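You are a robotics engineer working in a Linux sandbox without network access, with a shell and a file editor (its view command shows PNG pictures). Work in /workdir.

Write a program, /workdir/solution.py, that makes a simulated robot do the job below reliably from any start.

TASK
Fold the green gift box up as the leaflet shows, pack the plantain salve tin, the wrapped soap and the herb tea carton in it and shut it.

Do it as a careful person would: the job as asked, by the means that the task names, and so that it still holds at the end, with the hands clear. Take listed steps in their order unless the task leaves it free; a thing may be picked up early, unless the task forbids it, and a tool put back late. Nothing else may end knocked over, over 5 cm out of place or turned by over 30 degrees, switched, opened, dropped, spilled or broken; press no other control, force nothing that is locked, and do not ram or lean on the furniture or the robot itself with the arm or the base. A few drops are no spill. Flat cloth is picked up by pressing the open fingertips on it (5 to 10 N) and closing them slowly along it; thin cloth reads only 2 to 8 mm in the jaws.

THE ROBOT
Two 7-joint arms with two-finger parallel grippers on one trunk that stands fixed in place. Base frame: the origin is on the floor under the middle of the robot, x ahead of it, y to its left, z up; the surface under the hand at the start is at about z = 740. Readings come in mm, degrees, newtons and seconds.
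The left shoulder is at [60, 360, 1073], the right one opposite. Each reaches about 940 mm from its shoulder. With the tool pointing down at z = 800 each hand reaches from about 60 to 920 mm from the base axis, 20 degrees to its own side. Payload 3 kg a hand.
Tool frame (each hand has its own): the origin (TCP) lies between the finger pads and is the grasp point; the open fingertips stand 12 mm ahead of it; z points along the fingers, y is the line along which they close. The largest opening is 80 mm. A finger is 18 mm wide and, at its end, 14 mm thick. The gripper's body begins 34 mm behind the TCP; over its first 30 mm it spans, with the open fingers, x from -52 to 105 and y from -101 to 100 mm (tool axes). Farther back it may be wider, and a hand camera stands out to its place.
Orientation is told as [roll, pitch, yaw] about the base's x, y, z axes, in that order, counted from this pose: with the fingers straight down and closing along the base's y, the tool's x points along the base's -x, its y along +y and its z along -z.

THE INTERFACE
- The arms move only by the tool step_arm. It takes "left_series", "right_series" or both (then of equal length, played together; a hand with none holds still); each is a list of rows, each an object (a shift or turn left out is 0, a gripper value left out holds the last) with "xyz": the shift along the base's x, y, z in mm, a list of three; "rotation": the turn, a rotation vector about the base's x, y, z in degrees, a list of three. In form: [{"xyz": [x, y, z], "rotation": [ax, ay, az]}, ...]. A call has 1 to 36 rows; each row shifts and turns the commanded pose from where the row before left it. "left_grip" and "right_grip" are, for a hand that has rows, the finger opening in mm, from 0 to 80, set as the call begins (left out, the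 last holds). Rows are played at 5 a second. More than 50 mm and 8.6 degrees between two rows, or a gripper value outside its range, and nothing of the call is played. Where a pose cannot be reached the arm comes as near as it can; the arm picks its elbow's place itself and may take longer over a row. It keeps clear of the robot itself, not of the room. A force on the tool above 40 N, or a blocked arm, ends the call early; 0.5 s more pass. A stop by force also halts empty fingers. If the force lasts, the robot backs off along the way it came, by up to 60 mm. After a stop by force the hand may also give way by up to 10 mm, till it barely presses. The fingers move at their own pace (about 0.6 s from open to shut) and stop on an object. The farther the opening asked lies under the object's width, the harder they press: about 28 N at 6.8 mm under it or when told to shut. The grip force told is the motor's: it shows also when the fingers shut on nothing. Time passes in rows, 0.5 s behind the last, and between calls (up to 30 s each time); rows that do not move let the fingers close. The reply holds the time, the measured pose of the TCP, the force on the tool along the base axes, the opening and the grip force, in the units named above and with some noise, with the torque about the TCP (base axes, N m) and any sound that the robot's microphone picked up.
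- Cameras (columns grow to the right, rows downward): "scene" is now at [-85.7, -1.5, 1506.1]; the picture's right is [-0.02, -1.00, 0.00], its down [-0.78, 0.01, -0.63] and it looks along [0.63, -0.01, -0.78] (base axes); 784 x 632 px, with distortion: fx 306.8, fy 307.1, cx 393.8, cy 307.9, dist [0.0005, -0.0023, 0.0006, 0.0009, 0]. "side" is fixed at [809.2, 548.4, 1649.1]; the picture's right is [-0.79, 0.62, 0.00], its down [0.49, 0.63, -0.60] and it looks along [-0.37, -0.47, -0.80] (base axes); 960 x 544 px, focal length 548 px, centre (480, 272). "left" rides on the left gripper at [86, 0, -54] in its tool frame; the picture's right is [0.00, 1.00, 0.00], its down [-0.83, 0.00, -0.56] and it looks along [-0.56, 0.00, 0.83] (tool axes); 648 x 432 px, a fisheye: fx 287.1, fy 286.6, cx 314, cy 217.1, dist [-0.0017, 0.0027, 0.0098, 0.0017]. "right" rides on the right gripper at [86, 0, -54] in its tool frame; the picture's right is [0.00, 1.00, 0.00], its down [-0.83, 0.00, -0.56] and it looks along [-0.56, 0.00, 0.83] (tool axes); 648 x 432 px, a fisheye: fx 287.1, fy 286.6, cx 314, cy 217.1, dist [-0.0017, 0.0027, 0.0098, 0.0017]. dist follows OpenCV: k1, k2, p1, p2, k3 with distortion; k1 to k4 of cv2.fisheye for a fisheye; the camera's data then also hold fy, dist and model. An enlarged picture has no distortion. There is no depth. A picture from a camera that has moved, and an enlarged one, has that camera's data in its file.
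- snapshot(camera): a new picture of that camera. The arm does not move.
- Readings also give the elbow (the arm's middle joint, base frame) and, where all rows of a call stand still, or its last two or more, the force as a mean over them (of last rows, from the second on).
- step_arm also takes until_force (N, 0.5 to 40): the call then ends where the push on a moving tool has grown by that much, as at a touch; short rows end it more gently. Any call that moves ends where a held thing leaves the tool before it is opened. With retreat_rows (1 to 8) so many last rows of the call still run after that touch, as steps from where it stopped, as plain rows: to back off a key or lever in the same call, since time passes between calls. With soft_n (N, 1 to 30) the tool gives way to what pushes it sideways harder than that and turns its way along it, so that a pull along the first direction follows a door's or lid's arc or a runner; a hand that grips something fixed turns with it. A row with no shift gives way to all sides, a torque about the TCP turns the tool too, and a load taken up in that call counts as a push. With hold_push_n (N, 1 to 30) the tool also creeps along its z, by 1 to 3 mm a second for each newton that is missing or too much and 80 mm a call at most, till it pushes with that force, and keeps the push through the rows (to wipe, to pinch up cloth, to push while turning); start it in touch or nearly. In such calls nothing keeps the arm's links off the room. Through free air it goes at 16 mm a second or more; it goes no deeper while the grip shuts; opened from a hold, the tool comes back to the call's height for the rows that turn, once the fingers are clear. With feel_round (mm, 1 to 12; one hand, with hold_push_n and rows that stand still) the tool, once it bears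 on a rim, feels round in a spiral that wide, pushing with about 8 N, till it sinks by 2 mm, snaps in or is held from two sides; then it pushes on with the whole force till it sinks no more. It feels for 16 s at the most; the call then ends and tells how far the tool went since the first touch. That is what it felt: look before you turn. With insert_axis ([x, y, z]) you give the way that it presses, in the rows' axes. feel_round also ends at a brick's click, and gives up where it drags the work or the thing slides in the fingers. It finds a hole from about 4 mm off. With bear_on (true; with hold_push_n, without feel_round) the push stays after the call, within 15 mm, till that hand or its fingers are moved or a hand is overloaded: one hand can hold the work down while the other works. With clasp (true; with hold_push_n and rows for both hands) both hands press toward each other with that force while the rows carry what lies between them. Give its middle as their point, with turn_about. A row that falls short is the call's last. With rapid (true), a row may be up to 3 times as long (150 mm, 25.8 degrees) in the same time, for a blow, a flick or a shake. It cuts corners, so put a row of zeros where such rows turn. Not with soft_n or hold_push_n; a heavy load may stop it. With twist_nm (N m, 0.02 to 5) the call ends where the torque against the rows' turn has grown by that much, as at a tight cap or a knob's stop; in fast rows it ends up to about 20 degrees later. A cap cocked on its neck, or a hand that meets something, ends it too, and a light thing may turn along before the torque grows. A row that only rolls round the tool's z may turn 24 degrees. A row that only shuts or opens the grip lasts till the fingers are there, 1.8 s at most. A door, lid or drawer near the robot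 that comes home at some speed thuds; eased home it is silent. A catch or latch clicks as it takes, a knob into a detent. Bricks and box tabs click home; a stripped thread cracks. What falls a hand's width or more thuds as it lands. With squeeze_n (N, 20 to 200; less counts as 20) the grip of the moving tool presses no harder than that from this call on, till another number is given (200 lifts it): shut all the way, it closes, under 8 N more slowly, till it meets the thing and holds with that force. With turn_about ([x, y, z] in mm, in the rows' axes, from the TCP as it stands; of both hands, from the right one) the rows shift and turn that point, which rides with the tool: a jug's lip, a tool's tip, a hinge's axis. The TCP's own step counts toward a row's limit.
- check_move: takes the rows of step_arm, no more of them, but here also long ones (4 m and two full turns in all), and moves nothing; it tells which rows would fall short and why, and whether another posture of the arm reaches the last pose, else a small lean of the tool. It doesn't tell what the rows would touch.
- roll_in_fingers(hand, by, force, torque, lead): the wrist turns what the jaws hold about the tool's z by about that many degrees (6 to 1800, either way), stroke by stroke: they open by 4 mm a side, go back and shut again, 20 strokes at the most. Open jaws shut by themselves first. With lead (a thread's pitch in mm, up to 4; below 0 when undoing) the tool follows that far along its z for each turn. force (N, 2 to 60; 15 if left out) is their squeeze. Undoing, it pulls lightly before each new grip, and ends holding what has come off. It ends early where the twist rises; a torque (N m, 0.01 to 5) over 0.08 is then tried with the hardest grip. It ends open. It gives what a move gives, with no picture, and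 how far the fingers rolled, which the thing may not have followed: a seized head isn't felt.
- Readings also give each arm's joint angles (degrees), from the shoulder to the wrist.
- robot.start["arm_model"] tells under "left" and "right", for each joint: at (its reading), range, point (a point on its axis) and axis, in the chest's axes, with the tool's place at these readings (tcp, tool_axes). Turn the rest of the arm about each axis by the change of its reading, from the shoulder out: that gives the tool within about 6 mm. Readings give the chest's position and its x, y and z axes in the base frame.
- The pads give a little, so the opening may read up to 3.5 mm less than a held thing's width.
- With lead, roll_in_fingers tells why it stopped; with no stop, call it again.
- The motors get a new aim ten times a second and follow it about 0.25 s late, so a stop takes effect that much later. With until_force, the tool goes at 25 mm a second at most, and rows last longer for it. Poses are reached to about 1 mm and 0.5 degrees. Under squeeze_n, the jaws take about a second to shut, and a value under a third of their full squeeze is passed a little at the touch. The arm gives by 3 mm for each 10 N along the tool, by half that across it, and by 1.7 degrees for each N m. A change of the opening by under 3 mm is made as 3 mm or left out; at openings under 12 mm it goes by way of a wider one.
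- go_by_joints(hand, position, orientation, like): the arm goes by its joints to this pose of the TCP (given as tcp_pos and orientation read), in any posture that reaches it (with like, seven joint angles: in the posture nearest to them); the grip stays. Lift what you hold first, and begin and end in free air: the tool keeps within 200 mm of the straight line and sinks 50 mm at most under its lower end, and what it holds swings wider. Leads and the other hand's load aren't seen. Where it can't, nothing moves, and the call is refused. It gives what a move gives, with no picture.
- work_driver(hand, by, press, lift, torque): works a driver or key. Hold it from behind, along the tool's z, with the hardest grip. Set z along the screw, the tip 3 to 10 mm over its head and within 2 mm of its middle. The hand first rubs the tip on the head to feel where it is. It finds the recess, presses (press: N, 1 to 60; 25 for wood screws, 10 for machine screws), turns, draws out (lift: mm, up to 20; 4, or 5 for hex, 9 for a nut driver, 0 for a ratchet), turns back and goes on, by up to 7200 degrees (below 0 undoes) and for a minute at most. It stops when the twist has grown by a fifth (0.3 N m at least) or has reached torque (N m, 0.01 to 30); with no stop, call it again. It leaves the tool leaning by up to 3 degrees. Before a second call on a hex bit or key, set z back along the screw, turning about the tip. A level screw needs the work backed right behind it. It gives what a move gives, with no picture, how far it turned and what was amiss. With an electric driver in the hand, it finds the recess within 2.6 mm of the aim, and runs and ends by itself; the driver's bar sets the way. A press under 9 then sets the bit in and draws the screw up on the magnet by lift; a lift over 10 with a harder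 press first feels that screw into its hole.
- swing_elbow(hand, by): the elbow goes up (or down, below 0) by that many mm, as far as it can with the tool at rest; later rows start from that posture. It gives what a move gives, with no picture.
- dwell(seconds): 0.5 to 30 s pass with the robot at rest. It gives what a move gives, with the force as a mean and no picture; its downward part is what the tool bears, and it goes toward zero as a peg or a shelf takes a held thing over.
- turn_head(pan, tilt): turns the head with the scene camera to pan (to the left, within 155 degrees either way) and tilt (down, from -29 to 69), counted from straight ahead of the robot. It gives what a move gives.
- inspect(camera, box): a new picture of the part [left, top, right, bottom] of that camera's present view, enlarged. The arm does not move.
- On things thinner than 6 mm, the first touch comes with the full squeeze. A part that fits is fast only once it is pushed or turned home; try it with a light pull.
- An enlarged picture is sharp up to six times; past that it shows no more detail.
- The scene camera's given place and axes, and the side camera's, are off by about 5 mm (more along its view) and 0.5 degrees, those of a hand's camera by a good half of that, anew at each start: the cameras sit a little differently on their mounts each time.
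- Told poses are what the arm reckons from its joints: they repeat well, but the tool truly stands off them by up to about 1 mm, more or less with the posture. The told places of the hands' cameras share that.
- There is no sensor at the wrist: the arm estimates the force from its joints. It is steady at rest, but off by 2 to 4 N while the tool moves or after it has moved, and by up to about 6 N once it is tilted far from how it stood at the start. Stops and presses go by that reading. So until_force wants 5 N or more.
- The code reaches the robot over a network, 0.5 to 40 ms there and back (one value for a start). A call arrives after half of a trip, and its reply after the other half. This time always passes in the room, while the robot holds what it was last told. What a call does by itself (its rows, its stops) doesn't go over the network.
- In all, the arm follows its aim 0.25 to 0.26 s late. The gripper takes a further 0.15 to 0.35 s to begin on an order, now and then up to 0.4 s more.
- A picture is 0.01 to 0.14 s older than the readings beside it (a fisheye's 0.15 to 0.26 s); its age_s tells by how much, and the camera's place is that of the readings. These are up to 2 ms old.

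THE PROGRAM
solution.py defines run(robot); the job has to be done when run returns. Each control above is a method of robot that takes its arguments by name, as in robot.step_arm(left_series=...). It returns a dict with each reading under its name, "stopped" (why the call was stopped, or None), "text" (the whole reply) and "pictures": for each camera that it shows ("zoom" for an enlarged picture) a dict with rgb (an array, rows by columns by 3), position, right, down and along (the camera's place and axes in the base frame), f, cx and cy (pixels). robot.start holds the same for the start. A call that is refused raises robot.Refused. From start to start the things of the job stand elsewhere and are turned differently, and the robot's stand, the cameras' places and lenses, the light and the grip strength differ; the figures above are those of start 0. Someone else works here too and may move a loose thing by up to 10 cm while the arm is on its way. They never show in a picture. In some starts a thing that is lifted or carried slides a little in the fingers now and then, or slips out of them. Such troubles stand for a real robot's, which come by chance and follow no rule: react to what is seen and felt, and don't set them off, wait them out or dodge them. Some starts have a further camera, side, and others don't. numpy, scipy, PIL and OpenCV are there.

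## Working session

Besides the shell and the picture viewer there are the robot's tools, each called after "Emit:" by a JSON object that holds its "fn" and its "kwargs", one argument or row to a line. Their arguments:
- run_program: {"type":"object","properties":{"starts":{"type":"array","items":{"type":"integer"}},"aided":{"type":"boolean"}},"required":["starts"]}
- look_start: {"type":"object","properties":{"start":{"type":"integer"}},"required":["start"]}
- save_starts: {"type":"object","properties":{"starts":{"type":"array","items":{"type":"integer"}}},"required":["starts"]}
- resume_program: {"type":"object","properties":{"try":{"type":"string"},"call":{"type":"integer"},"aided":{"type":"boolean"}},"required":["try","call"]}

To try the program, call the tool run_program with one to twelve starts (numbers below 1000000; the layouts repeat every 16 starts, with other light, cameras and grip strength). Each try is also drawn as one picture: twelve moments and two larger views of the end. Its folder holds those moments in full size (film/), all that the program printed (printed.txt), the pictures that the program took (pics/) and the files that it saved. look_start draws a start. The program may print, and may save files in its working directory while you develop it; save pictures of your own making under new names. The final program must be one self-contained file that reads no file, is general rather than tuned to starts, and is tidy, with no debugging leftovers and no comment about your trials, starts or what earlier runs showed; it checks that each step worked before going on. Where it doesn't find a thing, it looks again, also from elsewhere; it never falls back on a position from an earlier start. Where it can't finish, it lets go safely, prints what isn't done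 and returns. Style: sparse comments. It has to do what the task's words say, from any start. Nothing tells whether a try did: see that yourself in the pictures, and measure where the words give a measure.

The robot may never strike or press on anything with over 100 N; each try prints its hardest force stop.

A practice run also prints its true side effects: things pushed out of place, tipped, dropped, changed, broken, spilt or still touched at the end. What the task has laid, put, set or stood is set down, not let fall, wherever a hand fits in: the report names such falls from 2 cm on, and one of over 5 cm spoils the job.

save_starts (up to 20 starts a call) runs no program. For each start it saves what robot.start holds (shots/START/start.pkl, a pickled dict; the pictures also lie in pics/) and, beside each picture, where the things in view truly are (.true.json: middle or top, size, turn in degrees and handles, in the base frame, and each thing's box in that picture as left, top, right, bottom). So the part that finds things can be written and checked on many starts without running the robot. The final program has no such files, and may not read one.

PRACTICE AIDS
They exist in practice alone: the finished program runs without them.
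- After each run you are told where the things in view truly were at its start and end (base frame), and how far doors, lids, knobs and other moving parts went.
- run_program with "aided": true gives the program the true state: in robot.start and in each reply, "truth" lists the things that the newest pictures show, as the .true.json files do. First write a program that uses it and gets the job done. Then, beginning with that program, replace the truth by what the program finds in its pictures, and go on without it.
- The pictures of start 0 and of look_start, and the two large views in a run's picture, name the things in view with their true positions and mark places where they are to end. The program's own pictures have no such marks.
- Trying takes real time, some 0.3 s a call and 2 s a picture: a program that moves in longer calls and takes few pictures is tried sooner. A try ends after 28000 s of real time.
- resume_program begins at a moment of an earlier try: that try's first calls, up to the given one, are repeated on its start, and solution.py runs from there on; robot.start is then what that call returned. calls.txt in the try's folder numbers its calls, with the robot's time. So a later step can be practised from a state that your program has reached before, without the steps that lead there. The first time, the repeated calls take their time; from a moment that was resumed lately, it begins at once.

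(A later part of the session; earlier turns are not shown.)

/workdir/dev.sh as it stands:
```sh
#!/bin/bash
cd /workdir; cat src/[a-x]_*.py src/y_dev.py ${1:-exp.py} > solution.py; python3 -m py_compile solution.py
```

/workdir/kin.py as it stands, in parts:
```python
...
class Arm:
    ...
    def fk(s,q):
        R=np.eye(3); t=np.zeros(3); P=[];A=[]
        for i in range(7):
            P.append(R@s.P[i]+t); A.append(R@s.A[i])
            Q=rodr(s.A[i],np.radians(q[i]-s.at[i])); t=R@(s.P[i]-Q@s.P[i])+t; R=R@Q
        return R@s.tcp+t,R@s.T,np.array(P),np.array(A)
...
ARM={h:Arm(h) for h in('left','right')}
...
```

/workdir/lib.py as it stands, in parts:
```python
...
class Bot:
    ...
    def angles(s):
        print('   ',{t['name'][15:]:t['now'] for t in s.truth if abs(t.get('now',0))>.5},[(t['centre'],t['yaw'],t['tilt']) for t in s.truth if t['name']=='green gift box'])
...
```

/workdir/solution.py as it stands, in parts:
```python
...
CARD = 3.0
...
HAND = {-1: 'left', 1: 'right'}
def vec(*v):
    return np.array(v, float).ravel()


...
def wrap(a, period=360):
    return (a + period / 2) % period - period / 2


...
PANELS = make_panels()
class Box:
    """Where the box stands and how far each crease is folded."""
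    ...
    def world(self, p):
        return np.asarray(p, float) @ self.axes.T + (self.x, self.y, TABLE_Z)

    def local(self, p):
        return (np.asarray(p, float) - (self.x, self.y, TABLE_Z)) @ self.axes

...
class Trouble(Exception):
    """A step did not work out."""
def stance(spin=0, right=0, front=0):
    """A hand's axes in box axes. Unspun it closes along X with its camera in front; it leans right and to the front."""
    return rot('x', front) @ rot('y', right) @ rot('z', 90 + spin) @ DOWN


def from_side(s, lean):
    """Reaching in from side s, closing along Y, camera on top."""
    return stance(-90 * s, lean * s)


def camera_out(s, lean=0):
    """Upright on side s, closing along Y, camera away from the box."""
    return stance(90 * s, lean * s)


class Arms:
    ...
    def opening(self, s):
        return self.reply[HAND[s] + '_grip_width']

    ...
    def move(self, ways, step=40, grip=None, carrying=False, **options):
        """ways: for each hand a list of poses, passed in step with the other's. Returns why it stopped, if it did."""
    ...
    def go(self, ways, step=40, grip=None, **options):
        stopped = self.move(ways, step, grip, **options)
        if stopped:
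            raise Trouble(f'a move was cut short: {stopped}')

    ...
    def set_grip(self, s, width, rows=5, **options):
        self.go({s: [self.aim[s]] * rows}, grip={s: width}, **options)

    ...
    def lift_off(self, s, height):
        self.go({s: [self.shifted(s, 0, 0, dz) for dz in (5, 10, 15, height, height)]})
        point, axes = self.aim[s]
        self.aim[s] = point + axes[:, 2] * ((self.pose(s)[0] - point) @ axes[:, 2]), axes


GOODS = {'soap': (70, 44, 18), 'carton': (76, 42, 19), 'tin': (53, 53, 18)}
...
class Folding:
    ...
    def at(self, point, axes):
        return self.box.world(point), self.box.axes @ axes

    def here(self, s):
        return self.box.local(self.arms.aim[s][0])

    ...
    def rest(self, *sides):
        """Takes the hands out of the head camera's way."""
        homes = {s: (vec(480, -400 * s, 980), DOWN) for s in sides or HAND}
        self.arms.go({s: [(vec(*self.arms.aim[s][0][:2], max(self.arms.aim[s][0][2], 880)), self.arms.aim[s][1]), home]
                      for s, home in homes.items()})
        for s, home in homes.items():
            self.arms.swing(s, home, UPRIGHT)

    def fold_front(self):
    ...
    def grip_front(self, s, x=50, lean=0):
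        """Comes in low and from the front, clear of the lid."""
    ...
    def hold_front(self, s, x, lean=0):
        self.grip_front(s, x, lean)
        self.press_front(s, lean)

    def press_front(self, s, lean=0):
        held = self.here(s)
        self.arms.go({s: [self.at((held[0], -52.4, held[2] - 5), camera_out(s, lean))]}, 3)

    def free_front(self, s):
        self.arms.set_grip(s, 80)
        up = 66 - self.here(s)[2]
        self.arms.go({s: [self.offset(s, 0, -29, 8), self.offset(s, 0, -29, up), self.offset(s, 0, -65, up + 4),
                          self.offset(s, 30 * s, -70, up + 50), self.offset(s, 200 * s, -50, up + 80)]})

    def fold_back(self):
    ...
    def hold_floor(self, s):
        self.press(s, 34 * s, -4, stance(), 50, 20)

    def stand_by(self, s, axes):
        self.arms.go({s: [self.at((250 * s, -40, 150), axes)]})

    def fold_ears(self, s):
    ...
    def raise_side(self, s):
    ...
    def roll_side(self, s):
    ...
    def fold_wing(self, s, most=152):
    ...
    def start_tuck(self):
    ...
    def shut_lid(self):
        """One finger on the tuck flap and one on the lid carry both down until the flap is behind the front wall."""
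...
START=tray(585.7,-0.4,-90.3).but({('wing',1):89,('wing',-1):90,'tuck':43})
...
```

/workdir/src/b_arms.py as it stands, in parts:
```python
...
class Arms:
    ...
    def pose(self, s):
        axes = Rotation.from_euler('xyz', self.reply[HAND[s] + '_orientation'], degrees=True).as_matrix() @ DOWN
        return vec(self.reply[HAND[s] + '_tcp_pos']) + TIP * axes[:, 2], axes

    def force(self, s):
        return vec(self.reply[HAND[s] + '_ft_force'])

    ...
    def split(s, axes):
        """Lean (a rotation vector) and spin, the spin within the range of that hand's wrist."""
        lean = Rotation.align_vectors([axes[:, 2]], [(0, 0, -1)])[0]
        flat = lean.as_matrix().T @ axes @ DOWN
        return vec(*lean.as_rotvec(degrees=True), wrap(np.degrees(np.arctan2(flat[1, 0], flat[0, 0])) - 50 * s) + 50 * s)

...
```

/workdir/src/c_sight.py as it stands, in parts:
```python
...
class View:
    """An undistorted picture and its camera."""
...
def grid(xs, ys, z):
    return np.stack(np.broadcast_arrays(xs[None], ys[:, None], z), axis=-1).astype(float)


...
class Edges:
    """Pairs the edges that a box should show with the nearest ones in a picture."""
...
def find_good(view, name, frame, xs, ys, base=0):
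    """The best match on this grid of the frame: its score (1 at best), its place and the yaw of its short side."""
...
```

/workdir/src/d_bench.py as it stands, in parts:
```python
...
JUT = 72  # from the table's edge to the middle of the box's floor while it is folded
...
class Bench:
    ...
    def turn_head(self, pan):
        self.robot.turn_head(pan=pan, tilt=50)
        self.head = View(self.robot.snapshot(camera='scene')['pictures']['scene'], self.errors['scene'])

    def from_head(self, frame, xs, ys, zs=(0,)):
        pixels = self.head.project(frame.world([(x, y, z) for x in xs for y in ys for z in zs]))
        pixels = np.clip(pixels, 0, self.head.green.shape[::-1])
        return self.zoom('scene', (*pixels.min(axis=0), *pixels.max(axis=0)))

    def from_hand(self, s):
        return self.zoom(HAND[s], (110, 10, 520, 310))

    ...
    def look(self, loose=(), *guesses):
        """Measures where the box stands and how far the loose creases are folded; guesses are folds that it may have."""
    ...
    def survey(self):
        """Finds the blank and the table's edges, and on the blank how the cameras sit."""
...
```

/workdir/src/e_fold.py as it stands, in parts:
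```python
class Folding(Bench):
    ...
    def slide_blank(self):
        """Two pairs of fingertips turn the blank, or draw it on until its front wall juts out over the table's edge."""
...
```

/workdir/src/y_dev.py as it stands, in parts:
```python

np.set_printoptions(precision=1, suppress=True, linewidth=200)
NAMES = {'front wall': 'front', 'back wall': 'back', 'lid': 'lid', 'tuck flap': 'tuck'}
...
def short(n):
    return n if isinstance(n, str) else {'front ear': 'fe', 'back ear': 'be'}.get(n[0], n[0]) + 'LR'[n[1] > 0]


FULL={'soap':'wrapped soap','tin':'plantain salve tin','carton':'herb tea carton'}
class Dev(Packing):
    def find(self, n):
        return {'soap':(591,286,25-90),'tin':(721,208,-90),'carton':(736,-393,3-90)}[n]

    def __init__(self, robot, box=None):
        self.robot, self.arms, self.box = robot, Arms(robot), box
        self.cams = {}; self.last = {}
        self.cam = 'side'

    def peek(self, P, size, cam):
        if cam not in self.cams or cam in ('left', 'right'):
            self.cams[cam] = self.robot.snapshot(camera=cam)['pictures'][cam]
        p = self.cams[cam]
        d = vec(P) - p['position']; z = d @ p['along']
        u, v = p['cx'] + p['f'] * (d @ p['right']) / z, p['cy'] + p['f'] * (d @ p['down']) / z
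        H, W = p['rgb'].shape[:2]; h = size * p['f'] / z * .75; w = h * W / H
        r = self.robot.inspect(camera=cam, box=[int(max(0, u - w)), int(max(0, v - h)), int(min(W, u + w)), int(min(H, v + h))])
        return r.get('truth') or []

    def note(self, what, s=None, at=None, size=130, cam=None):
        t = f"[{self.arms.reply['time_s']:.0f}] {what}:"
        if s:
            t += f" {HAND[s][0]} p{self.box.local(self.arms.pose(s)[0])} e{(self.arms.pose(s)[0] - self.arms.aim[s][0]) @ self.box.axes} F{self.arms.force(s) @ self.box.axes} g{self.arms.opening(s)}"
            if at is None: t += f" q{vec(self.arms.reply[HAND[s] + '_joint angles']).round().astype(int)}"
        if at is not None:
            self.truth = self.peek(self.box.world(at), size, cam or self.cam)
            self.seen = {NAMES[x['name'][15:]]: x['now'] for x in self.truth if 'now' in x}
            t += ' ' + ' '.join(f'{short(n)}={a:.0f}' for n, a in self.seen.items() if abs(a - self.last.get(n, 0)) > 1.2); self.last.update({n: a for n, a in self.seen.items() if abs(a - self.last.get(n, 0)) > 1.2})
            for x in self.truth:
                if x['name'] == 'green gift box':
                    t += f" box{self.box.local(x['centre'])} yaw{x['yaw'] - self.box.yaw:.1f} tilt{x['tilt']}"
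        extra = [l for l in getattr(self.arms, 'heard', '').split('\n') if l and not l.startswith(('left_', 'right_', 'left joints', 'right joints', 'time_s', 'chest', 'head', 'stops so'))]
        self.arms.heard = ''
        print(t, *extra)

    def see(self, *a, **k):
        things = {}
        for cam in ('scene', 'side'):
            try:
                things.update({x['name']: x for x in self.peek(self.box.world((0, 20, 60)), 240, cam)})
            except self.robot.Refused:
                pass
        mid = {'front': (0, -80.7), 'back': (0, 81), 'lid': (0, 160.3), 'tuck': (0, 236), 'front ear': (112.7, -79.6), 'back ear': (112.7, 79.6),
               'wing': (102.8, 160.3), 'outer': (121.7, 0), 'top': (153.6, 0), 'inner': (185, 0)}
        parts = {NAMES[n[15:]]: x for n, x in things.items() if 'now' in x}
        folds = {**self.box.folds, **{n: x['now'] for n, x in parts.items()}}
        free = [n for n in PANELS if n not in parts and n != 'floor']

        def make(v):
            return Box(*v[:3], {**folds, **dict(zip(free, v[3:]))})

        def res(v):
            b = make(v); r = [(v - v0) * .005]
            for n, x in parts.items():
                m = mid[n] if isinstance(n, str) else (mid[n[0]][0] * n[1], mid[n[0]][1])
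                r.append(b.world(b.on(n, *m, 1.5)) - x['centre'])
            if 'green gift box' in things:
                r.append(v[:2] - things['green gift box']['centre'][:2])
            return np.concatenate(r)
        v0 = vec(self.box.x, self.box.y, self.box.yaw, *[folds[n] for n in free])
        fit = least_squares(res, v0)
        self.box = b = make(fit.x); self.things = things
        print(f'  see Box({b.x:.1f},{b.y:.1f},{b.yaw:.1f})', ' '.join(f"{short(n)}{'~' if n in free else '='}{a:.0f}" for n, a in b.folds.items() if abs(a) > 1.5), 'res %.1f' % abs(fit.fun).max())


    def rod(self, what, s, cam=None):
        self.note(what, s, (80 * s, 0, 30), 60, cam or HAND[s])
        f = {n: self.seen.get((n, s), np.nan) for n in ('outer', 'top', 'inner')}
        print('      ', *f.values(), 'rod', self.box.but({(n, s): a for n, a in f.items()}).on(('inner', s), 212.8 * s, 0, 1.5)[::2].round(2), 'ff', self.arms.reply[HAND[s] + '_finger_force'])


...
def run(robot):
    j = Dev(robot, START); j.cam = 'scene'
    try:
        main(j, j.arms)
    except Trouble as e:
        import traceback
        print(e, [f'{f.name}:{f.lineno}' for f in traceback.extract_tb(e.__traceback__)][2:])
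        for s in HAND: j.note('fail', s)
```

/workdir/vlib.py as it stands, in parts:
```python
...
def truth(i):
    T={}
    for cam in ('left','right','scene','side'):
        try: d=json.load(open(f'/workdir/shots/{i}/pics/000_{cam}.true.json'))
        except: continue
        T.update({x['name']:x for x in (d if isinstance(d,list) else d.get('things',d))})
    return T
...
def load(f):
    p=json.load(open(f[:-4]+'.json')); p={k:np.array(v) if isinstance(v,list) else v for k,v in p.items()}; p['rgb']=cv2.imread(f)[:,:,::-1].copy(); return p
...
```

```bash
cd /workdir && cat > src/f_pack.py <<'E'


class Packing(Bench):
    """Finds, moves and packs the goods."""

    def overviews(self):
        yield self.from_head(self.edge, (-560, min(self.right_end, 600)), (-20, 500))
        for s in HAND:
            for depth in (60, 220):
                self.arms.go({s: [(self.edge.world((self.middle + 330 * s, depth, 240)), self.edge.axes @ stance())] * 3}, grip={s: 80})
                view = self.from_hand(s)
                self.rest(s)
                yield view

    def locate(self, name):
        for view in self.overviews():
            score, spot, yaw = find_good(view, name, self.edge, np.arange(-650, self.right_end, 3.0), np.arange(0, 520, 3.0))
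            self.found(view, name, score, spot, yaw)
            if score > 0.45:
                return spot, yaw
        raise Trouble(f'the {name} is not to be seen')

    def close_up(self, s, name, spot, base=0):
        near = np.arange(-130, 130, 2.0)
        view = self.from_hand(s)
        score, spot, yaw = find_good(view, name, Box(*spot[:2], self.edge.yaw), near, near, base)
        self.found(view, name, score, spot, yaw)
        if score < 0.45:
            raise Trouble(f'the {name} is not where it was')
        return spot, yaw

    def pick(self, name):
        """Lifts a thing with the hand on its side, and tells which that is."""
        spot, yaw = self.locate(name)
        s, width = 1 if self.edge.local(spot)[0] > self.middle else -1, GOODS[name][1]

        def over(z):
            axes = self.edge.axes @ stance(0 if name == 'tin' else wrap(yaw - self.edge.yaw - 20 * s, 180) + 20 * s)
            return spot + (0, 0, z) + axes[:, 0] * (0 if name == 'tin' else 4), axes
        self.arms.go({s: [over(200)]}, grip={s: min(80, width + 28)}, squeeze_n=200)
        for _ in range(3):
            self.arms.go({s: [over(70)] * 3})
            before, (spot, yaw) = spot, self.close_up(s, name, spot)
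            if np.linalg.norm(spot - before) < 15:
                break
        self.arms.go({s: [over(60), over(28)]})
        self.arms.go({s: [over(9)]}, 5, until_force=10)
        self.arms.set_grip(s, 0, 7, squeeze_n=20)
        self.check_held(s, name)
        self.arms.go({s: [over(33)]}, 12, carrying=True)
        return s

    def check_held(self, s, name):
        self.note('held ' + name, s)
        if abs(self.arms.opening(s) - GOODS[name][1]) > 7:
            raise Trouble(f'the {name} is not in the fingers')

    def aside(self, spot, margin):
        """Whether a thing at this spot of the table is clear of the blank's way and of the folding hands."""
        x, y = spot[0] - self.middle, spot[1]
        way = np.linspace(self.edge.local(self.box.world(MIDDLE)), vec(self.middle, JUT, 0) + MIDDLE, 10)
        return (np.linalg.norm((way - spot)[:, :2], axis=1).min() > 275 + margin and abs(x) > 310 + margin
                and 115 + margin < y < (185 if x > 0 else 350) - margin)

    def in_the_way(self):
        spots = {name: self.edge.local(self.locate(name)[0]) for name in GOODS}
        return [name for name in GOODS if not self.aside(spots[name], 0)], spots

    def set_aside(self, name, spots):
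        side = np.sign(spots[name][0] - self.middle)
        free = [p for p in grid(self.middle + side * np.arange(325, 560, 10), np.arange(130, 340, 10), 0).reshape(-1, 3)
                if p[0] < self.right_end - 40 and self.aside(p, 12)
                and all(np.linalg.norm(p - spots[other]) > 110 for other in GOODS if other != name)]
        if not free:
            raise Trouble(f'there is no room to set the {name} aside')
        goal, axes = self.edge.world(min(free, key=lambda p: np.linalg.norm(p - spots[name]))), self.edge.axes @ stance()
        s = self.pick(name)
        self.arms.go({s: [(goal + (0, 0, 33), axes), (goal + (0, 0, 16), axes)]}, 25, carrying=True)
        self.arms.move({s: [(goal + (0, 0, 9.5), axes)]}, 4, until_force=8)
        self.arms.set_grip(s, GOODS[name][1] + 20, squeeze_n=200)
        self.rest(s)

    def pack(self, name):
        """The two blocks go to the ends of the box and are pushed out to make room for the tin between them."""
        side = {'soap': -1, 'carton': 1, 'tin': 0}[name]
        x, width, axes = 30.5 * side, GOODS[name][1], stance()
        s = self.pick(name)
        way = [(250 * s, max(-8, self.here(s)[1]), 33), (250 * s, -8, 33), (190 * s, -8, 36), (135 * s, -8, 82), (x, -8, 82), (x, -5, 35)]
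        self.arms.go({s: [self.at(p, axes) for p in way]}, 30, carrying=True)
        self.arms.move({s: [self.at((x, -5, 16 if side else 24), axes)]}, 5, until_force=10)
        self.arms.set_grip(s, width + 7, squeeze_n=200)
        if side:
            behind = x - side * (width / 2 + 20)
            self.arms.go({s: [self.at((x, -5, 32), axes)]}, 10)
            self.arms.go({s: [self.at((behind, -5, 32), axes)] * 4}, grip={s: 0})
            self.arms.go({s: [self.at((behind, -5, 16.5), axes), self.at((side * 17, -5, 16.5), axes), self.at((side * 12, -5, 17), axes)]}, 6)
        self.arms.go({s: [self.at((self.here(s)[0], -8, 45), axes)]})
        self.arms.go({s: [self.at((0, -8, 90), axes)] * 4}, grip={s: 80})
        spot = self.box.local(self.close_up(s, name, self.box.world((0, 0, 0)), CARD)[0])
        self.arms.go({s: [self.at((250 * s, -30, 120), axes)]})
        if abs(spot[0]) > 82 - width / 2 or abs(spot[1]) > 25:
            raise Trouble(f'the {name} does not lie in the box')
E
cat > src/g_job.py <<'E'


WALLS = ['front', 'back', 'lid'] + [(ear, s) for ear in ('front ear', 'back ear') for s in HAND]


class Job(Folding, Packing):
    def blank_in_place(self):
        x, y, _ = self.edge.local(self.box.world((0, 0, 0)))
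        return abs(x - self.middle) < 15 and abs(y - JUT) < 4 and abs(wrap(self.box.yaw - self.edge.yaw)) < 2.5

    def lay_out(self):
        self.rest()
        for _ in range(12):
            self.look()
            names, spots = self.in_the_way()
            if names:
                self.set_aside(names[0], spots)
            elif self.blank_in_place():
                return
            else:
                self.slide_blank()
                self.rest()
        raise Trouble('the blank does not get to the edge of the table')

    def walls(self):
        self.fold_front()
        self.look(WALLS, {'front': 86, ('front ear', 1): -10, ('front ear', -1): -10})
        self.stand_by(-1, camera_out(-1))
        self.fold_back()
        self.rest()
        self.look(WALLS, {'back': 89, ('back ear', 1): -15, ('back ear', -1): -15})

    def ears(self):
        for s in (1, -1):
            self.stand_by(s, from_side(s, 47), stance())
            self.hold_floor(-s)
            self.fold_ears(s)
            self.arms.lift_off(-s, 90)
            self.stand_by(-s, stance())
            self.rest()
            self.look(WALLS, {('front ear', s): 82, ('back ear', s): 82})

    def side(self, s):
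        loose = ['front', 'back', 'lid', ('outer', s), ('top', s), ('inner', s)]
        self.stand_by(-s, camera_out(-s))
        self.raise_side(s)
        self.rest()
        self.look(loose, {('outer', s): 49})
        self.stand_by(-s, camera_out(-s), stance())
        self.roll_side(s)
        self.rest()
        self.look(loose, {'front': 90, 'back': 89, **{(n, s): 90 for n in ('outer', 'top', 'inner', 'front ear', 'back ear')}})

    def goods(self):
        for name in GOODS:
            self.pack(name)
            self.rest()
            self.look(['lid'])

    def flaps(self):
        loose = ['lid', 'tuck', ('wing', 1), ('wing', -1)]
        self.stand_by(1, from_side(1, 80), camera_out(-1))
        self.grip_front(-1, 10)
        held = self.here(-1)
        self.box = Box(*self.edge.world((self.middle, 90, 0))[:2], self.edge.yaw, self.box.folds)
        self.arms.go({-1: [self.at(held, camera_out(-1))]}, 5)
        self.press_front(-1)
        self.fold_wing(1)
        self.start_tuck()
        self.rest()
        self.look(loose, {('wing', 1): 89, 'tuck': 50})
        self.stand_by(-1, from_side(-1, 80), camera_out(1))
        self.hold_front(1, 10)
        self.fold_wing(-1)
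        self.free_front(1)
        self.rest()
        self.look(loose, {('wing', -1): 89})

    def shut(self):
        self.shut_lid()
        self.rest()
        self.look(['lid', 'tuck'], {'lid': 90, 'tuck': 90}, {'lid': 53, 'tuck': 55})
E
cat > t2.py <<'E'
s=open('src/y_dev.py').read()
a=s.index("FULL={"); b=s.index("    def peek"); 
s=s[:a]+'''FULL={'soap':'wrapped soap','tin':'plantain salve tin','carton':'herb tea carton'}
import pickle
class Dev(Job):
    def __init__(self, robot):
        Job.__init__(self, robot)
        self.cams = {}; self.last = {}; self.cam = 'scene'; self.n = 0; self.peeking = False

    def zoom(self, camera, box):
        r = self.robot.inspect(camera=camera, box=[int(v) for v in box])
        v = View(r['pictures']['zoom'], self.errors[camera]); v.truth = {x['name']: x for x in r.get('truth') or []}; v.n = self.n; v.camera = camera; self.n += 1
        return v

    def found(self, view, name, score, spot, yaw):
        t = view.truth.get(FULL[name])
        if view.camera != 'scene' or score < .55 or t and np.linalg.norm(spot[:2] - t['centre'][:2]) > 5:
            print(f'  #{view.n} {view.camera} {name} {score:.2f} {spot[:2]}', *((spot[:2] - t['centre'][:2], round(wrap(yaw + 90 - t['yaw'], 180)) * (name != 'tin'), t['tilt']) if t else ()))

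    def seen(self, view, box, loose, guesses):
        true = {NAMES[n[15:]]: x['now'] for n, x in view.truth.items() if 'now' in x}
        g = view.truth.get('green gift box'); t = self.arms.reply['time_s']
        print(f'[{t:.1f}] #{view.n} Box({box.x:.1f},{box.y:.1f},{box.yaw:.1f}) sh{Edges(box, view, 2.5).share:.2f}', vec(box.x - g['centre'][0], box.y - g['centre'][1], wrap(box.yaw - g['yaw'])) if g else '',
              *(f'{short(n)}={box.folds[n]:.0f}' + (f'/{true[n]:.0f}' if n in true else '') for n in PANELS if n in loose or abs(true.get(n, box.folds[n]) - box.folds[n]) > 4))
        pickle.dump(dict(prior=(self.box.x, self.box.y, self.box.yaw, self.box.folds), box=(box.x, box.y, box.yaw, box.folds), loose=loose, guesses=guesses, errors=self.errors, truth=view.truth, n=view.n,
                         edge=self.edge and (self.edge.x, self.edge.y, self.edge.yaw), right_end=self.right_end, middle=self.middle, t=t), open(f'look{view.n:03}.pkl', 'wb'))

    def restore(self, d):
        self.errors = {k: vec(v) for k, v in d['errors'].items()}; self.box = Box(*d['box']); self.edge = Box(*d['edge']); self.right_end = d['right_end']; self.middle = d['middle']; self.turn_head(0)

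'''+s[b:]
s=s.replace("        return r.get('truth') or []","        self.n += 1\n        return r.get('truth') or []")
s=s.replace("            if at is None: t +=","            if what == 'fail': t +=").replace("        if at is not None:","        if at is not None and self.peeking:").replace("self.seen =","self.angles =").replace("self.seen.items","self.angles.items").replace("self.seen.get","self.angles.get")
a=s.index("    def see(self"); b=s.index("    def rod")
s=s[:a]+s[b:]
s=s.replace("        f = {n: self.angles","        if not self.peeking: return\n        f = {n: self.angles")
s=s.replace("j = Dev(robot, START); j.cam = 'scene'","j = Dev(robot)").replace("except Trouble as e","except (Trouble, robot.Refused) as e")
s=s.replace("np.set_printoptions(","import builtins\ndef print(*a):\n    with open('log.txt','a') as f: builtins.print(*a,file=f)\n\n\nnp.set_printoptions(")
s=s.replace("        print(e, [f","        for p in (print, builtins.print): p(e, [f")
open('src/y_dev.py','w').write(s)
E
python3 t2.py; cat > exp.py <<'E'

def main(j,A):
    j.survey(); j.lay_out(); j.walls()
E
./dev.sh; sed -n '/^class Arms/,/^GOODS/p' solution.py | grep -n "def go" -A5
```

```text
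64:    def go(self, ways, step=40, grip=None, **options):
65-        stopped = self.move(ways, step, grip, **options)
66-        if stopped:
67-            raise Trouble(f'a move was cut short: {stopped}')
68-
69-    def swing(self, s, pose, like):
```

Emit:
{"fn": "run_program", "kwargs": {
  "starts": [3,11],
  "aided": true
}}

```text
start 3: the program ran to its end; ended at 292 s after 170 calls; force stops 0; side effects: none; picture: runs/049_start3/film.png
truly, at the start (base frame, mm): green gift box middle [644.0, 37.0, 741.0], turned 161.0 degrees; plantain salve tin middle [717.0, 247.0, 749.0], turned -151.0 degrees; green gift box inside top [643.0, 34.0, 743.0], turned 161.0 degrees; wrapped soap middle [510.0, 221.0, 749.0], turned 127.0 degrees; herb tea carton middle [749.0, -297.0, 749.0], turned 168.0 degrees; green gift box tuck flap middle [567.0, -186.0, 741.0], turned to -0.0 degrees (shut 90.0, open 0.0); green gift box right front ear middle [564.0, 150.0, 741.0], turned to -0.0 degrees (shut 90.0, open 0.0); green gift box lid middle [592.0, -114.0, 741.0], turned to -0.0 degrees (shut 90.0, open 0.0); green gift box left lid wing middle [688.0, -149.0, 741.0], turned to 0.0 degrees (shut 90.0, open 0.0); green gift box right inner wall middle [470.0, 98.0, 741.0], turned to 0.0 degrees (shut 90.0, open 0.0); green gift box right wall top middle [499.0, 88.0, 741.0], turned to 0.0 degrees (shut 90.0, open 0.0); green gift box right outer wall middle [529.0, 78.0, 741.0], turned to -0.0 degrees (shut 90.0, open 0.0); green gift box right lid wing middle [494.0, -81.0, 741.0], turned to 0.0 degrees (shut 90.0, open 0.0); green gift box back wall middle [618.0, -39.0, 741.0], turned to -0.0 degrees (shut 90.0, open 0.0); green gift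 box left back ear middle [725.0, -75.0, 741.0], turned to 0.0 degrees (shut 90.0, open 0.0); green gift box front wall middle [671.0, 113.0, 741.0], turned to 0.0 degrees (shut 90.0, open 0.0)
truly, at the end (base frame, mm): green gift box middle [475.0, 3.0, 741.0], turned -102.0 degrees; plantain salve tin middle [722.0, 323.0, 749.0], turned -152.0 degrees; green gift box inside top [479.0, 2.0, 743.0], turned -102.0 degrees; wrapped soap middle [570.0, 324.0, 749.0], turned 178.0 degrees; herb tea carton middle [603.0, -326.0, 749.0], turned -179.0 degrees; green gift box right lid wing middle [514.0, -111.0, 850.0], turned to 1.3 degrees (shut 90.0, open 0.0); green gift box left inner wall middle [515.0, 183.0, 742.0], turned to 0.1 degrees (shut 90.0, open 0.0); green gift box right inner wall middle [436.0, -178.0, 742.0], turned to -0.1 degrees (shut 90.0, open 0.0); green gift box left lid wing middle [558.0, 90.0, 849.0], turned to 0.1 degrees (shut 90.0, open 0.0); green gift box left wall top middle [508.0, 153.0, 742.0], turned to -0.1 degrees (shut 90.0, open 0.0); green gift box left front ear middle [442.0, 125.0, 768.0], turned to -8.8 degrees (shut 90.0, open 0.0); green gift box right wall top middle [443.0, -148.0, 742.0], turned to -0.1 degrees (shut 90.0, open 0.0); green gift box right back ear middle [506.0, -120.0, 768.0], turned to -1.0 degrees (shut 90.0, open 0.0); green gift box left outer wall middle [501.0, 122.0, 742.0], turned to 0.0 degrees (shut 90.0, open 0.0); green gift box right outer wall middle [450.0, -117.0, 742.0], turned to 0.1 degrees (shut 90.0, open 0.0); green gift box left back ear middle [554.0, 101.0, 768.0], turned to -1.0 degrees (shut 90.0, open 0.0)
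truly, parts that move: green gift box tuck flap turns from 90 (shut) to 0 (open) degrees: -0 at the start, -0 to 0.1 on the way, 0.1 at the end; green gift box right front ear turns from 90 (shut) to 0 (open) degrees: -0 at the start, -22.1 to -0 on the way, -8.8 at the end; green gift box lid turns from 90 (shut) to 0 (open) degrees: -0 at the start, -0 to 7.2 on the way, 1.4 at the end; green gift box left lid wing turns from 90 (shut) to 0 (open) degrees: 0 at the start, 0 to 0.1 on the way, 0.1 at the end; green gift box right inner wall turns from 90 (shut) to 0 (open) degrees: 0 at the start, -0.1 to 0 on the way, -0.1 at the end; green gift box right wall top turns from 90 (shut) to 0 (open) degrees: 0 at the start, -0.1 to 0 on the way, -0.1 at the end; green gift box right outer wall turns from 90 (shut) to 0 (open) degrees: -0 at the start, -0 to 0.1 on the way, 0.1 at the end; green gift box right lid wing turns from 90 (shut) to 0 (open) degrees: 0 at the start, 0 to 8.7 on the way, 1.3 at the end

start 11: the program ran to its end; ended at 64 s after 58 calls; force stops 1, the hardest at 46 N; side effects: gift lid is still touched; picture: runs/049_start11/film.png
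truly, at the start (base frame, mm): green gift box middle [458.0, -167.0, 741.0], turned 46.0 degrees; plantain salve tin middle [545.0, 318.0, 749.0], turned 81.0 degrees; green gift box inside top [455.0, -164.0, 743.0], turned 46.0 degrees; wrapped soap middle [504.0, 183.0, 749.0], turned -126.0 degrees; herb tea carton middle [500.0, -400.0, 749.0], turned 24.0 degrees; green gift box left front ear middle [436.0, -303.0, 741.0], turned to -0.0 degrees (shut 90.0, open 0.0); green gift box front wall middle [515.0, -223.0, 741.0], turned to -0.0 degrees (shut 90.0, open 0.0); green gift box right inner wall middle [587.0, -34.0, 741.0], turned to 0.0 degrees (shut 90.0, open 0.0); green gift box left outer wall middle [372.0, -254.0, 741.0], turned to -0.0 degrees (shut 90.0, open 0.0); green gift box right wall top middle [565.0, -57.0, 741.0], turned to 0.0 degrees (shut 90.0, open 0.0); green gift box right back ear middle [480.0, -30.0, 741.0], turned to 0.0 degrees (shut 90.0, open 0.0); green gift box left wall top middle [350.0, -277.0, 741.0], turned to 0.0 degrees (shut 90.0, open 0.0); green gift box right lid wing middle [414.0, 19.0, 741.0], turned to 0.0 degrees (shut 90.0, open 0.0); green gift box right front ear middle [593.0, -142.0, 741.0], turned to -0.0 degrees (shut 90.0, open 0.0); green gift box left inner wall middle [328.0, -299.0, 741.0], turned to 0.0 degrees (shut 90.0, open 0.0); green gift box right outer wall middle [543.0, -80.0, 741.0], turned to -0.0 degrees (shut 90.0, open 0.0)
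truly, at the end (base frame, mm): green gift box middle [458.0, -159.0, 742.0], turned 45.0 degrees; plantain salve tin middle [545.0, 318.0, 749.0], turned 81.0 degrees; green gift box inside top [455.0, -156.0, 743.0], turned 45.0 degrees; wrapped soap middle [656.0, 307.0, 749.0], turned 174.0 degrees; herb tea carton middle [481.0, -425.0, 749.0], turned -3.0 degrees; green gift box lid middle [344.0, -46.0, 741.0], turned to 0.0 degrees (shut 90.0, open 0.0); green gift box front wall middle [516.0, -216.0, 742.0], turned to 0.0 degrees (shut 90.0, open 0.0); green gift box back wall middle [401.0, -102.0, 742.0], turned to -0.0 degrees (shut 90.0, open 0.0); green gift box right lid wing middle [416.0, 27.0, 742.0], turned to 0.0 degrees (shut 90.0, open 0.0); green gift box left front ear middle [435.0, -295.0, 742.0], turned to 0.0 degrees (shut 90.0, open 0.0); green gift box tuck flap middle [291.0, 7.0, 742.0], turned to 0.0 degrees (shut 90.0, open 0.0); green gift box right back ear middle [481.0, -23.0, 742.0], turned to 0.0 degrees (shut 90.0, open 0.0); green gift box left outer wall middle [372.0, -246.0, 742.0], turned to 0.0 degrees (shut 90.0, open 0.0); green gift box left lid wing middle [272.0, -119.0, 741.0], turned to -0.0 degrees (shut 90.0, open 0.0); green gift box right front ear middle [594.0, -135.0, 742.0], turned to 0.0 degrees (shut 90.0, open 0.0); green gift box left wall top middle [350.0, -268.0, 742.0], turned to -0.0 degrees (shut 90.0, open 0.0)
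truly, parts that move: green gift box left front ear turns from 90 (shut) to 0 (open) degrees: -0 at the start, -0 to -0 on the way, 0 at the end; green gift box front wall turns from 90 (shut) to 0 (open) degrees: -0 at the start, -0 to -0 on the way, 0 at the end; green gift box right inner wall turns from 90 (shut) to 0 (open) degrees: 0 at the start, 0 to 0 on the way, 0 at the end; green gift box left outer wall turns from 90 (shut) to 0 (open) degrees: -0 at the start, -0 to -0 on the way, 0 at the end; green gift box right wall top turns from 90 (shut) to 0 (open) degrees: 0 at the start, 0 to 0 on the way, 0 at the end; green gift box right back ear turns from 90 (shut) to 0 (open) degrees: 0 at the start, 0 to 0 on the way, 0 at the end; green gift box left wall top turns from 90 (shut) to 0 (open) degrees: 0 at the start, 0 to 0 on the way, -0 at the end; green gift box right lid wing turns from 90 (shut) to 0 (open) degrees: 0 at the start, 0 to 0 on the way, 0 at the end
a move was cut short: stopped in row 2 (right hand): the force on the tool passed its limit at 46 N (the readings are from after the stop); the commanded pose is now the measured one ['lay_out:1022', 'slide_blank:638', 'go:231']
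```

```bash
cd /workdir && ls runs/049_start3 | head -30 | tr '\n' ' '; cut -c1-330 runs/049_start3/log.txt runs/049_start11/log.txt
```

```text
calls.txt film film.png log.txt look007.pkl look013.pkl look019.pkl look025.pkl look029.pkl look033.pkl look037.pkl look041.pkl look045.pkl look046.pkl pics printed.txt solution.py [11] edge 435.5 -90.5 end 501.0 {'left': array([ 3.2, -0. ,  1.7,  0.3, -0. , -0. ]), 'right': array([-0.5,  0.6, -0.6, -0.1,  0.2, -0.1]), 'scene': array([-2.1, -4.5,  6. , -0.8, -0.1,  0. ])}:
[18.7] #7 Box(645.3,36.8,160.6) sh1.00 [ 1.3 -0.2 -0.4]
  #12 left soap 0.84 [511.7 218.2] [ 1.7 -2.8] 2 0
[30] held soap: l p[ 189.3 -129.1    9.3] e[-0.2 -0.1  0.3] F[-1.1 -0.1 -0.1] g43.7
[40.2] #13 Box(645.3,36.6,160.6) sh1.00 [ 1.3 -0.4 -0.4]
  #18 right carton 0.83 [ 752.2 -297.1] [ 3.2 -0.1] -2 0
[51] held carton: r p[-207.5  279.2    8.7] e[ 0.  -0.5 -0.3] F[ 0.6 -0.6 -1.1] g40.0
[59.2] #19 Box(645.3,36.6,160.6) sh1.00 [ 1.3 -0.4 -0.4]
  #24 left tin 0.84 [713.7 246. ] [-3.3 -1. ] 0 0
[69] held tin: l p[   5.  -220.3    8.6] e[ 0.1 -0.1 -0.4] F[-0.7 -0.5 -0.8] g52.0
[77.8] #25 Box(645.3,36.6,160.6) sh1.00 [ 1.3 -0.4 -0.4]
  #28 scene tin 0.70 [718.7 319.1] [-3.3 -3.9] 0 0
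[89] slid: r p[  4.3 141.7   3.4] e[0.2 1.  3.9] F[2.1 4.  8.7] g0.0
[97.1] #29 Box(554.1,43.2,195.0) sh1.00 [ 1.1 -0.8  0. ]
  #32 scene tin 0.70 [718.7 319.1] [-3.3 -3.9] 0 0
[106] slid: r p[ 13.1 144.9   3.1] e[ 1.  -0.9  3.6] F[ 4.7  2.2 10. ] g0.0
[113.7] #33 Box(525.0,29.6,221.0) sh0.96 [ 1.  -0.4 -0. ]
  #36 scene tin 0.70 [718.7 319.1] [-3.3 -3.9] 0 0
[123] slid: r p[ 34.6 138.3   3.4] e[0.6 0.1 3.9] F[ 2.5 -0.7  8.2] g0.0
[131.2] #37 Box(517.5,10.3,254.7) sh0.92 [ 1.5 -0.7 -0.3]
  #40 scene tin 0.70 [718.7 319.1] [-3.3 -3.9] 0 0
[139] slid: r p[99.9 72.1  3.5] e[-0.3  0.6  4. ] F[ 0.2 -1.8  6.3] g0.0
[145.6] #41 Box(510.4,0.3,267.3) sh0.92 [ 1.4 -0.7  0.3]
  #44 scene tin 0.70 [718.7 319.1] [-3.3 -3.9] 0 0
[149] ready: r p[  27.5 -130.2  170.4] e[-0.5 -0.2  0.4] F[-0.4 -0.9 -0.9] g0.0
[178] front held: r p[ 28.1 -23.4  27.9] e[ 0.1 -3.7  3.1] F[ -1.8 -10.9   8.1] g0.0
[197] front: r p[401.4 -11.2 240.4] e[0.1 0.2 0.4] F[ 1.3  1.4 -1.1] g0.0
[196.6] #45 Box(507.1,0.5,267.3) sh0.97 [ 1.1 -0.5  0.3] front=87 back=1 lid=-0 feL=-8/-9 beL=0/0 feR=-9/-9 beR=-0/0
[211] grip front: l p[-29.4 -54.5  33.6] e[ 0.6 -0.1  0.2] F[-0.5 -0.4 -0.2] g2.9
[273] back held: l p[-29.1  12.8  25.1] e[0.9 1.9 5.4] F[-2.4  0.5 10.5] g50.0
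[291.6] #46 Box(476.6,2.6,257.8) sh0.99 [ 1.6 -0.4 -0.2] front=86 back=83 lid=2 feL=-8/-9 beL=-2/-1 feR=-9 beR=-2/-1
[12] edge 335.6 -93.5 end 516.0 {'left': array([ 0.3, -4.9,  4.7, -0. ,  0.1, -0.2]), 'right': array([-2. ,  1.2,  2.1, -0.1, -0. ,  0.1]), 'scene': array([  2.3,  -1.7, -10. ,   0.1,   0.1,   0.3])}:
[19.6] #7 Box(457.0,-166.2,45.8) sh0.89 [-1.   0.8 -0.2]
  #10 scene tin 0.73 [539.8 317.1] [-5.2 -0.9] 0 0
  #12 left soap 0.83 [506.  185.2] [2.  2.2] 2 0
[29] held soap: l p[282.4 209.7   9.2] e[0.4 0.4 0.2] F[0.4 0.3 0.9] g43.9
[39.4] #13 Box(457.1,-165.9,45.8) sh0.89 [-0.9  1.1 -0.2]
  #16 scene tin 0.72 [539.7 316.4] [-5.3 -1.6] 0 0
  #18 right carton 0.83 [ 502.6 -398.2] [2.6 1.8] 0 0
[48] held carton: r p[-138.8 -193.1    8.8] e[-0.3 -0.1 -0.2] F[ 2.  -0.9  2.3] g39.8
[56.5] #19 Box(457.0,-166.6,45.8) sh0.89 [-1.   0.4 -0.2]
  #22 scene tin 0.73 [539.8 317.1] [-5.2 -0.9] 0 0
a move was cut short: stopped in row 2 (right hand): the force on the tool passed its limit at 46 N (the readings are from after the stop); the commanded pose is now the measured one ['lay_out:1022', 'slide_blank:638', 'go:231']
[64] fail: l p[ 30.3 144.5   3.5] e[0. 0. 0.] F[ 0.3 -0.   0.5] g0.0 q[ 34  32  15 131 -24  20  11] stopped in row 2 (right hand): the force on the tool passed its limit at 46 N (the readings are from after the stop); the commanded pose is now the measured one
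[64] fail: r p[-21.3 -60.2   3.5] e[0. 0. 0.] F[0.9 1.5 0.9] g0.0 q[ 12  25   4 144  -9  11 -97]
```

```bash
cd /workdir && ls runs/049_start3/film runs/049_start11/film | tr '\n' ' '; cat mont.py; python3 mont.py v/a.png 2 800 $(ls runs/049_start11/film/*.png | tail -2) $(ls runs/049_start3/film/*.png | sed -n '10,11p'); python3 -c "
from kin import *
print(ARM['right'].lim, ARM['right'].fk([0,0,0,90,0,90,0])[2].round())"; tail -42 runs/049_start3/calls.txt | cut -c1-60 | tr '\n' ';'
```

```text
runs/049_start11/film: 00_0s.png 01_5s.png 02_12s.png 03_18s.png 04_23s.png 05_29s.png 06_36s.png 07_42s.png 08_48s.png 09_54s.png 10_62s.png 11_64s.png  runs/049_start3/film: 00_0s.png 01_17s.png 02_36s.png 03_52s.png 04_69s.png 05_89s.png 06_119s.png 07_144s.png 08_181s.png 09_218s.png 10_259s.png 11_292s.png import sys
from PIL import Image
out=sys.argv[1]; cols=int(sys.argv[2]); w=int(sys.argv[3]); fs=sys.argv[4:]
ims=[Image.open(f).convert('RGB') for f in fs]
ims=[i.resize((w,int(i.height*w/i.width)),Image.LANCZOS) for i in ims]
h=max(i.height for i in ims)
rows=(len(ims)+cols-1)//cols
M=Image.new('RGB',(cols*w,rows*h))
for k,i in enumerate(ims): M.paste(i,((k%cols)*w,(k//cols)*h))
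M.save(out)
[[-164.  164.]
 [ -99.   99.]
 [-164.  164.]
 [   6.  174.]
 [-164.  164.]
 [ -33.  179.]
 [-209.  119.]] [[  60. -360. 1073.]
 [  60. -360. 1073.]
 [  60. -360. 1389.]
 [ 143. -360. 1389.]
 [ 526. -360. 1471.]
 [ 526. -360. 1471.]
 [ 614. -360. 1364.]]
129 191.6 s step_arm;130 192.4 s go_by_joints;131 193.7 s step_arm;132 196.6 s go_by_joints;133 196.6 s inspect;134 200.4 s step_arm;135 204.5 s step_arm;136 207.7 s step_arm;137 208.6 s step_arm;138 210.8 s step_arm;139 213.8 s step_arm;140 215.3 s step_arm;141 218.0 s step_arm;142 220.1 s step_arm;143 221.0 s step_arm;144 224.7 s step_arm;145 225.8 s step_arm;146 227.7 s step_arm;147 230.2 s step_arm;148 234.7 s dwell;149 236.4 s step_arm;150 238.1 s step_arm;151 241.8 s step_arm;152 242.9 s step_arm;153 244.8 s step_arm;154 249.9 s step_arm;155 253.4 s dwell;156 255.3 s step_arm;157 259.3 s step_arm;158 261.0 s step_arm;159 262.9 s step_arm;160 264.4 s step_arm;161 272.9 s dwell;162 274.8 s step_arm;163 278.7 s step_arm;164 282.0 s step_arm;165 284.1 s step_arm;166 285.2 s step_arm;167 289.5 s step_arm;168 290.8 s go_by_joints;169 291.6 s go_by_joints;170 291.6 s inspect;
```

View /workdir/v/a.png

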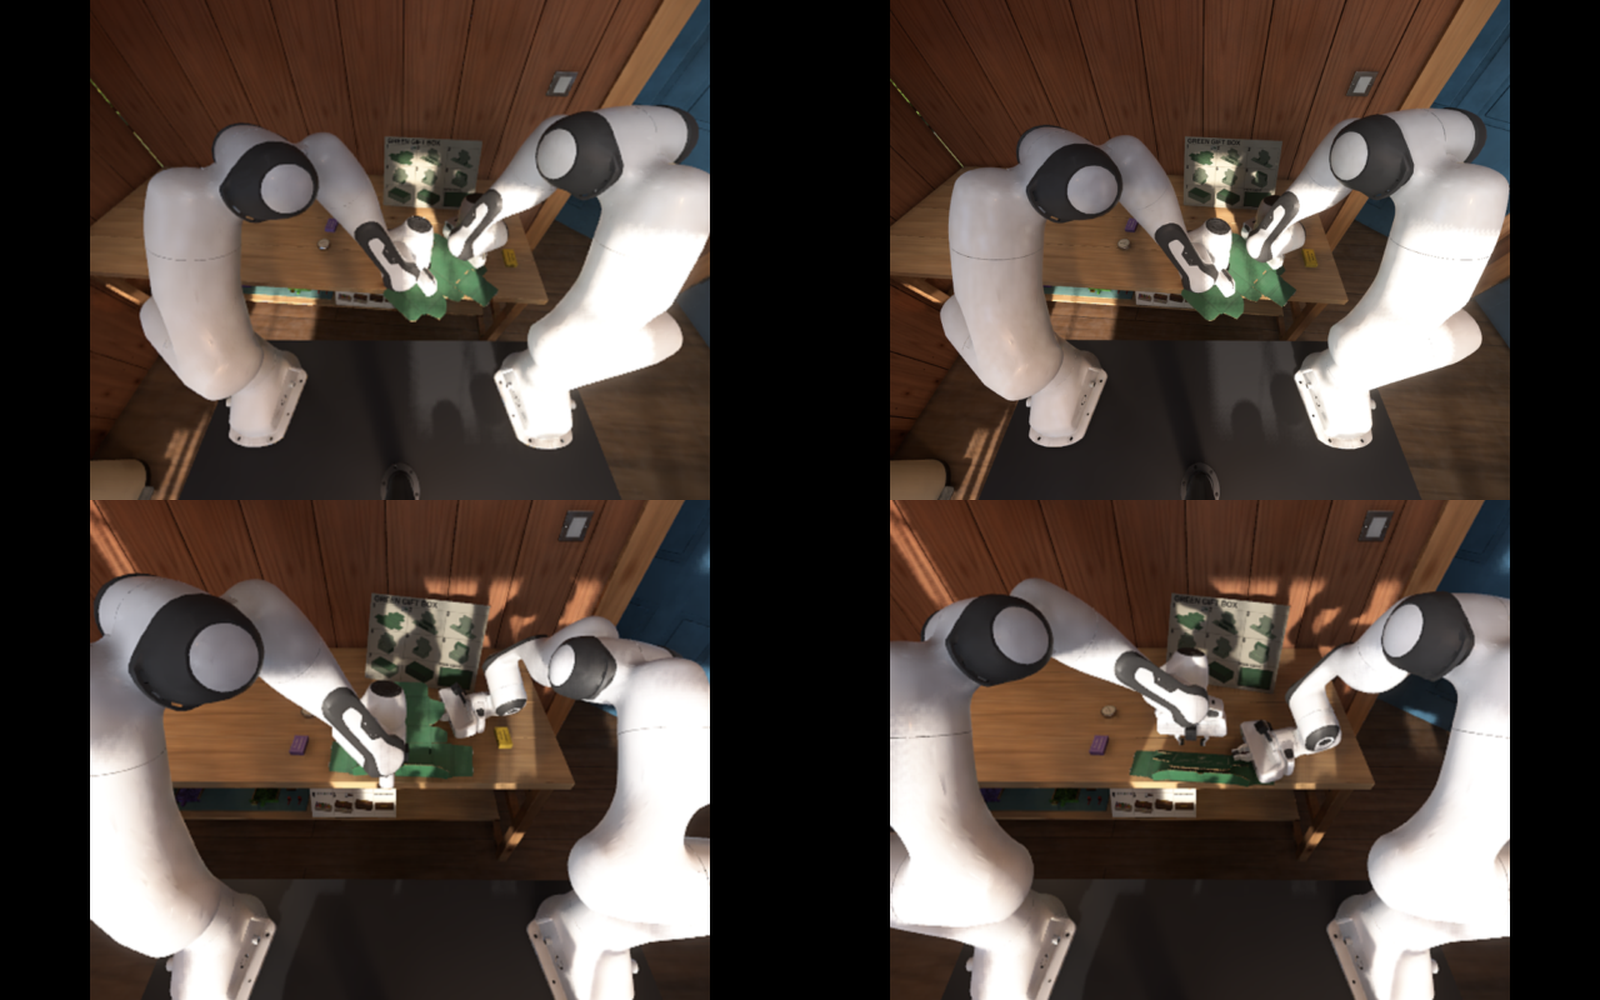

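```bash
cd /workdir && python3 - <<'E'
s=open('src/y_dev.py').read()
s=s.replace("    def restore(self, d):",'''    def trace(self):
        import traceback
        move = self.arms.move
        def traced(*a, **k):
            r = move(*a, **k); heard = self.arms.heard
            f = [f for f in traceback.extract_stack() if f.name not in ('traced', 'move', 'go', 'set_grip', 'bear', 'lift_off')][-1]
            self.peeking = True
            self.note(f'{f.name}:{f.lineno} ' + ' '.join(f'{HAND[s][0]}{self.box.local(self.arms.pose(s)[0]).round().astype(int)}F{(self.arms.force(s) @ self.box.axes).round().astype(int)}'.replace('  ', ' ').replace('  ', ' ') for s in HAND), None, (0, 0, 50), 240)
            self.peeking = False; self.arms.heard = heard
            return r
        self.arms.move = traced

    def restore(self, d):''')
open('src/y_dev.py','w').write(s)
E
cat > st.py <<'E'
"""st.py RUN_startN t  -> prints call number and writes state.py for the look at time t"""
import sys,glob,pickle,numpy as np
np.set_printoptions(legacy='1.25')
d=min((pickle.load(open(f,'rb')) for f in sorted(glob.glob(f'/workdir/runs/{sys.argv[1]}/look*.pkl'))[::-1]),key=lambda d:abs(d['t']-float(sys.argv[2])))
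S={k:d[k] for k in('box','edge','right_end','middle')}; S['errors']={k:list(v) for k,v in d['errors'].items()}
open('/workdir/state.py','w').write(f'\nSTATE={S!r}\n')
print([l for l in open(f'/workdir/runs/{sys.argv[1]}/calls.txt') if l[0].isdigit() and abs(float(l.split()[1])-d['t'])<.15])
E
sed -i 's#src/y_dev.py#src/y_dev.py state.py#' dev.sh; python3 st.py 049_start3 196.6
cat > exp.py <<'E'

def main(j,A):
    j.restore(STATE); j.stand_by(-1, camera_out(-1)); j.trace(); j.fold_back()
E
./dev.sh
```

```text
['132 196.6 s go_by_joints\n', '133 196.6 s inspect\n']
```

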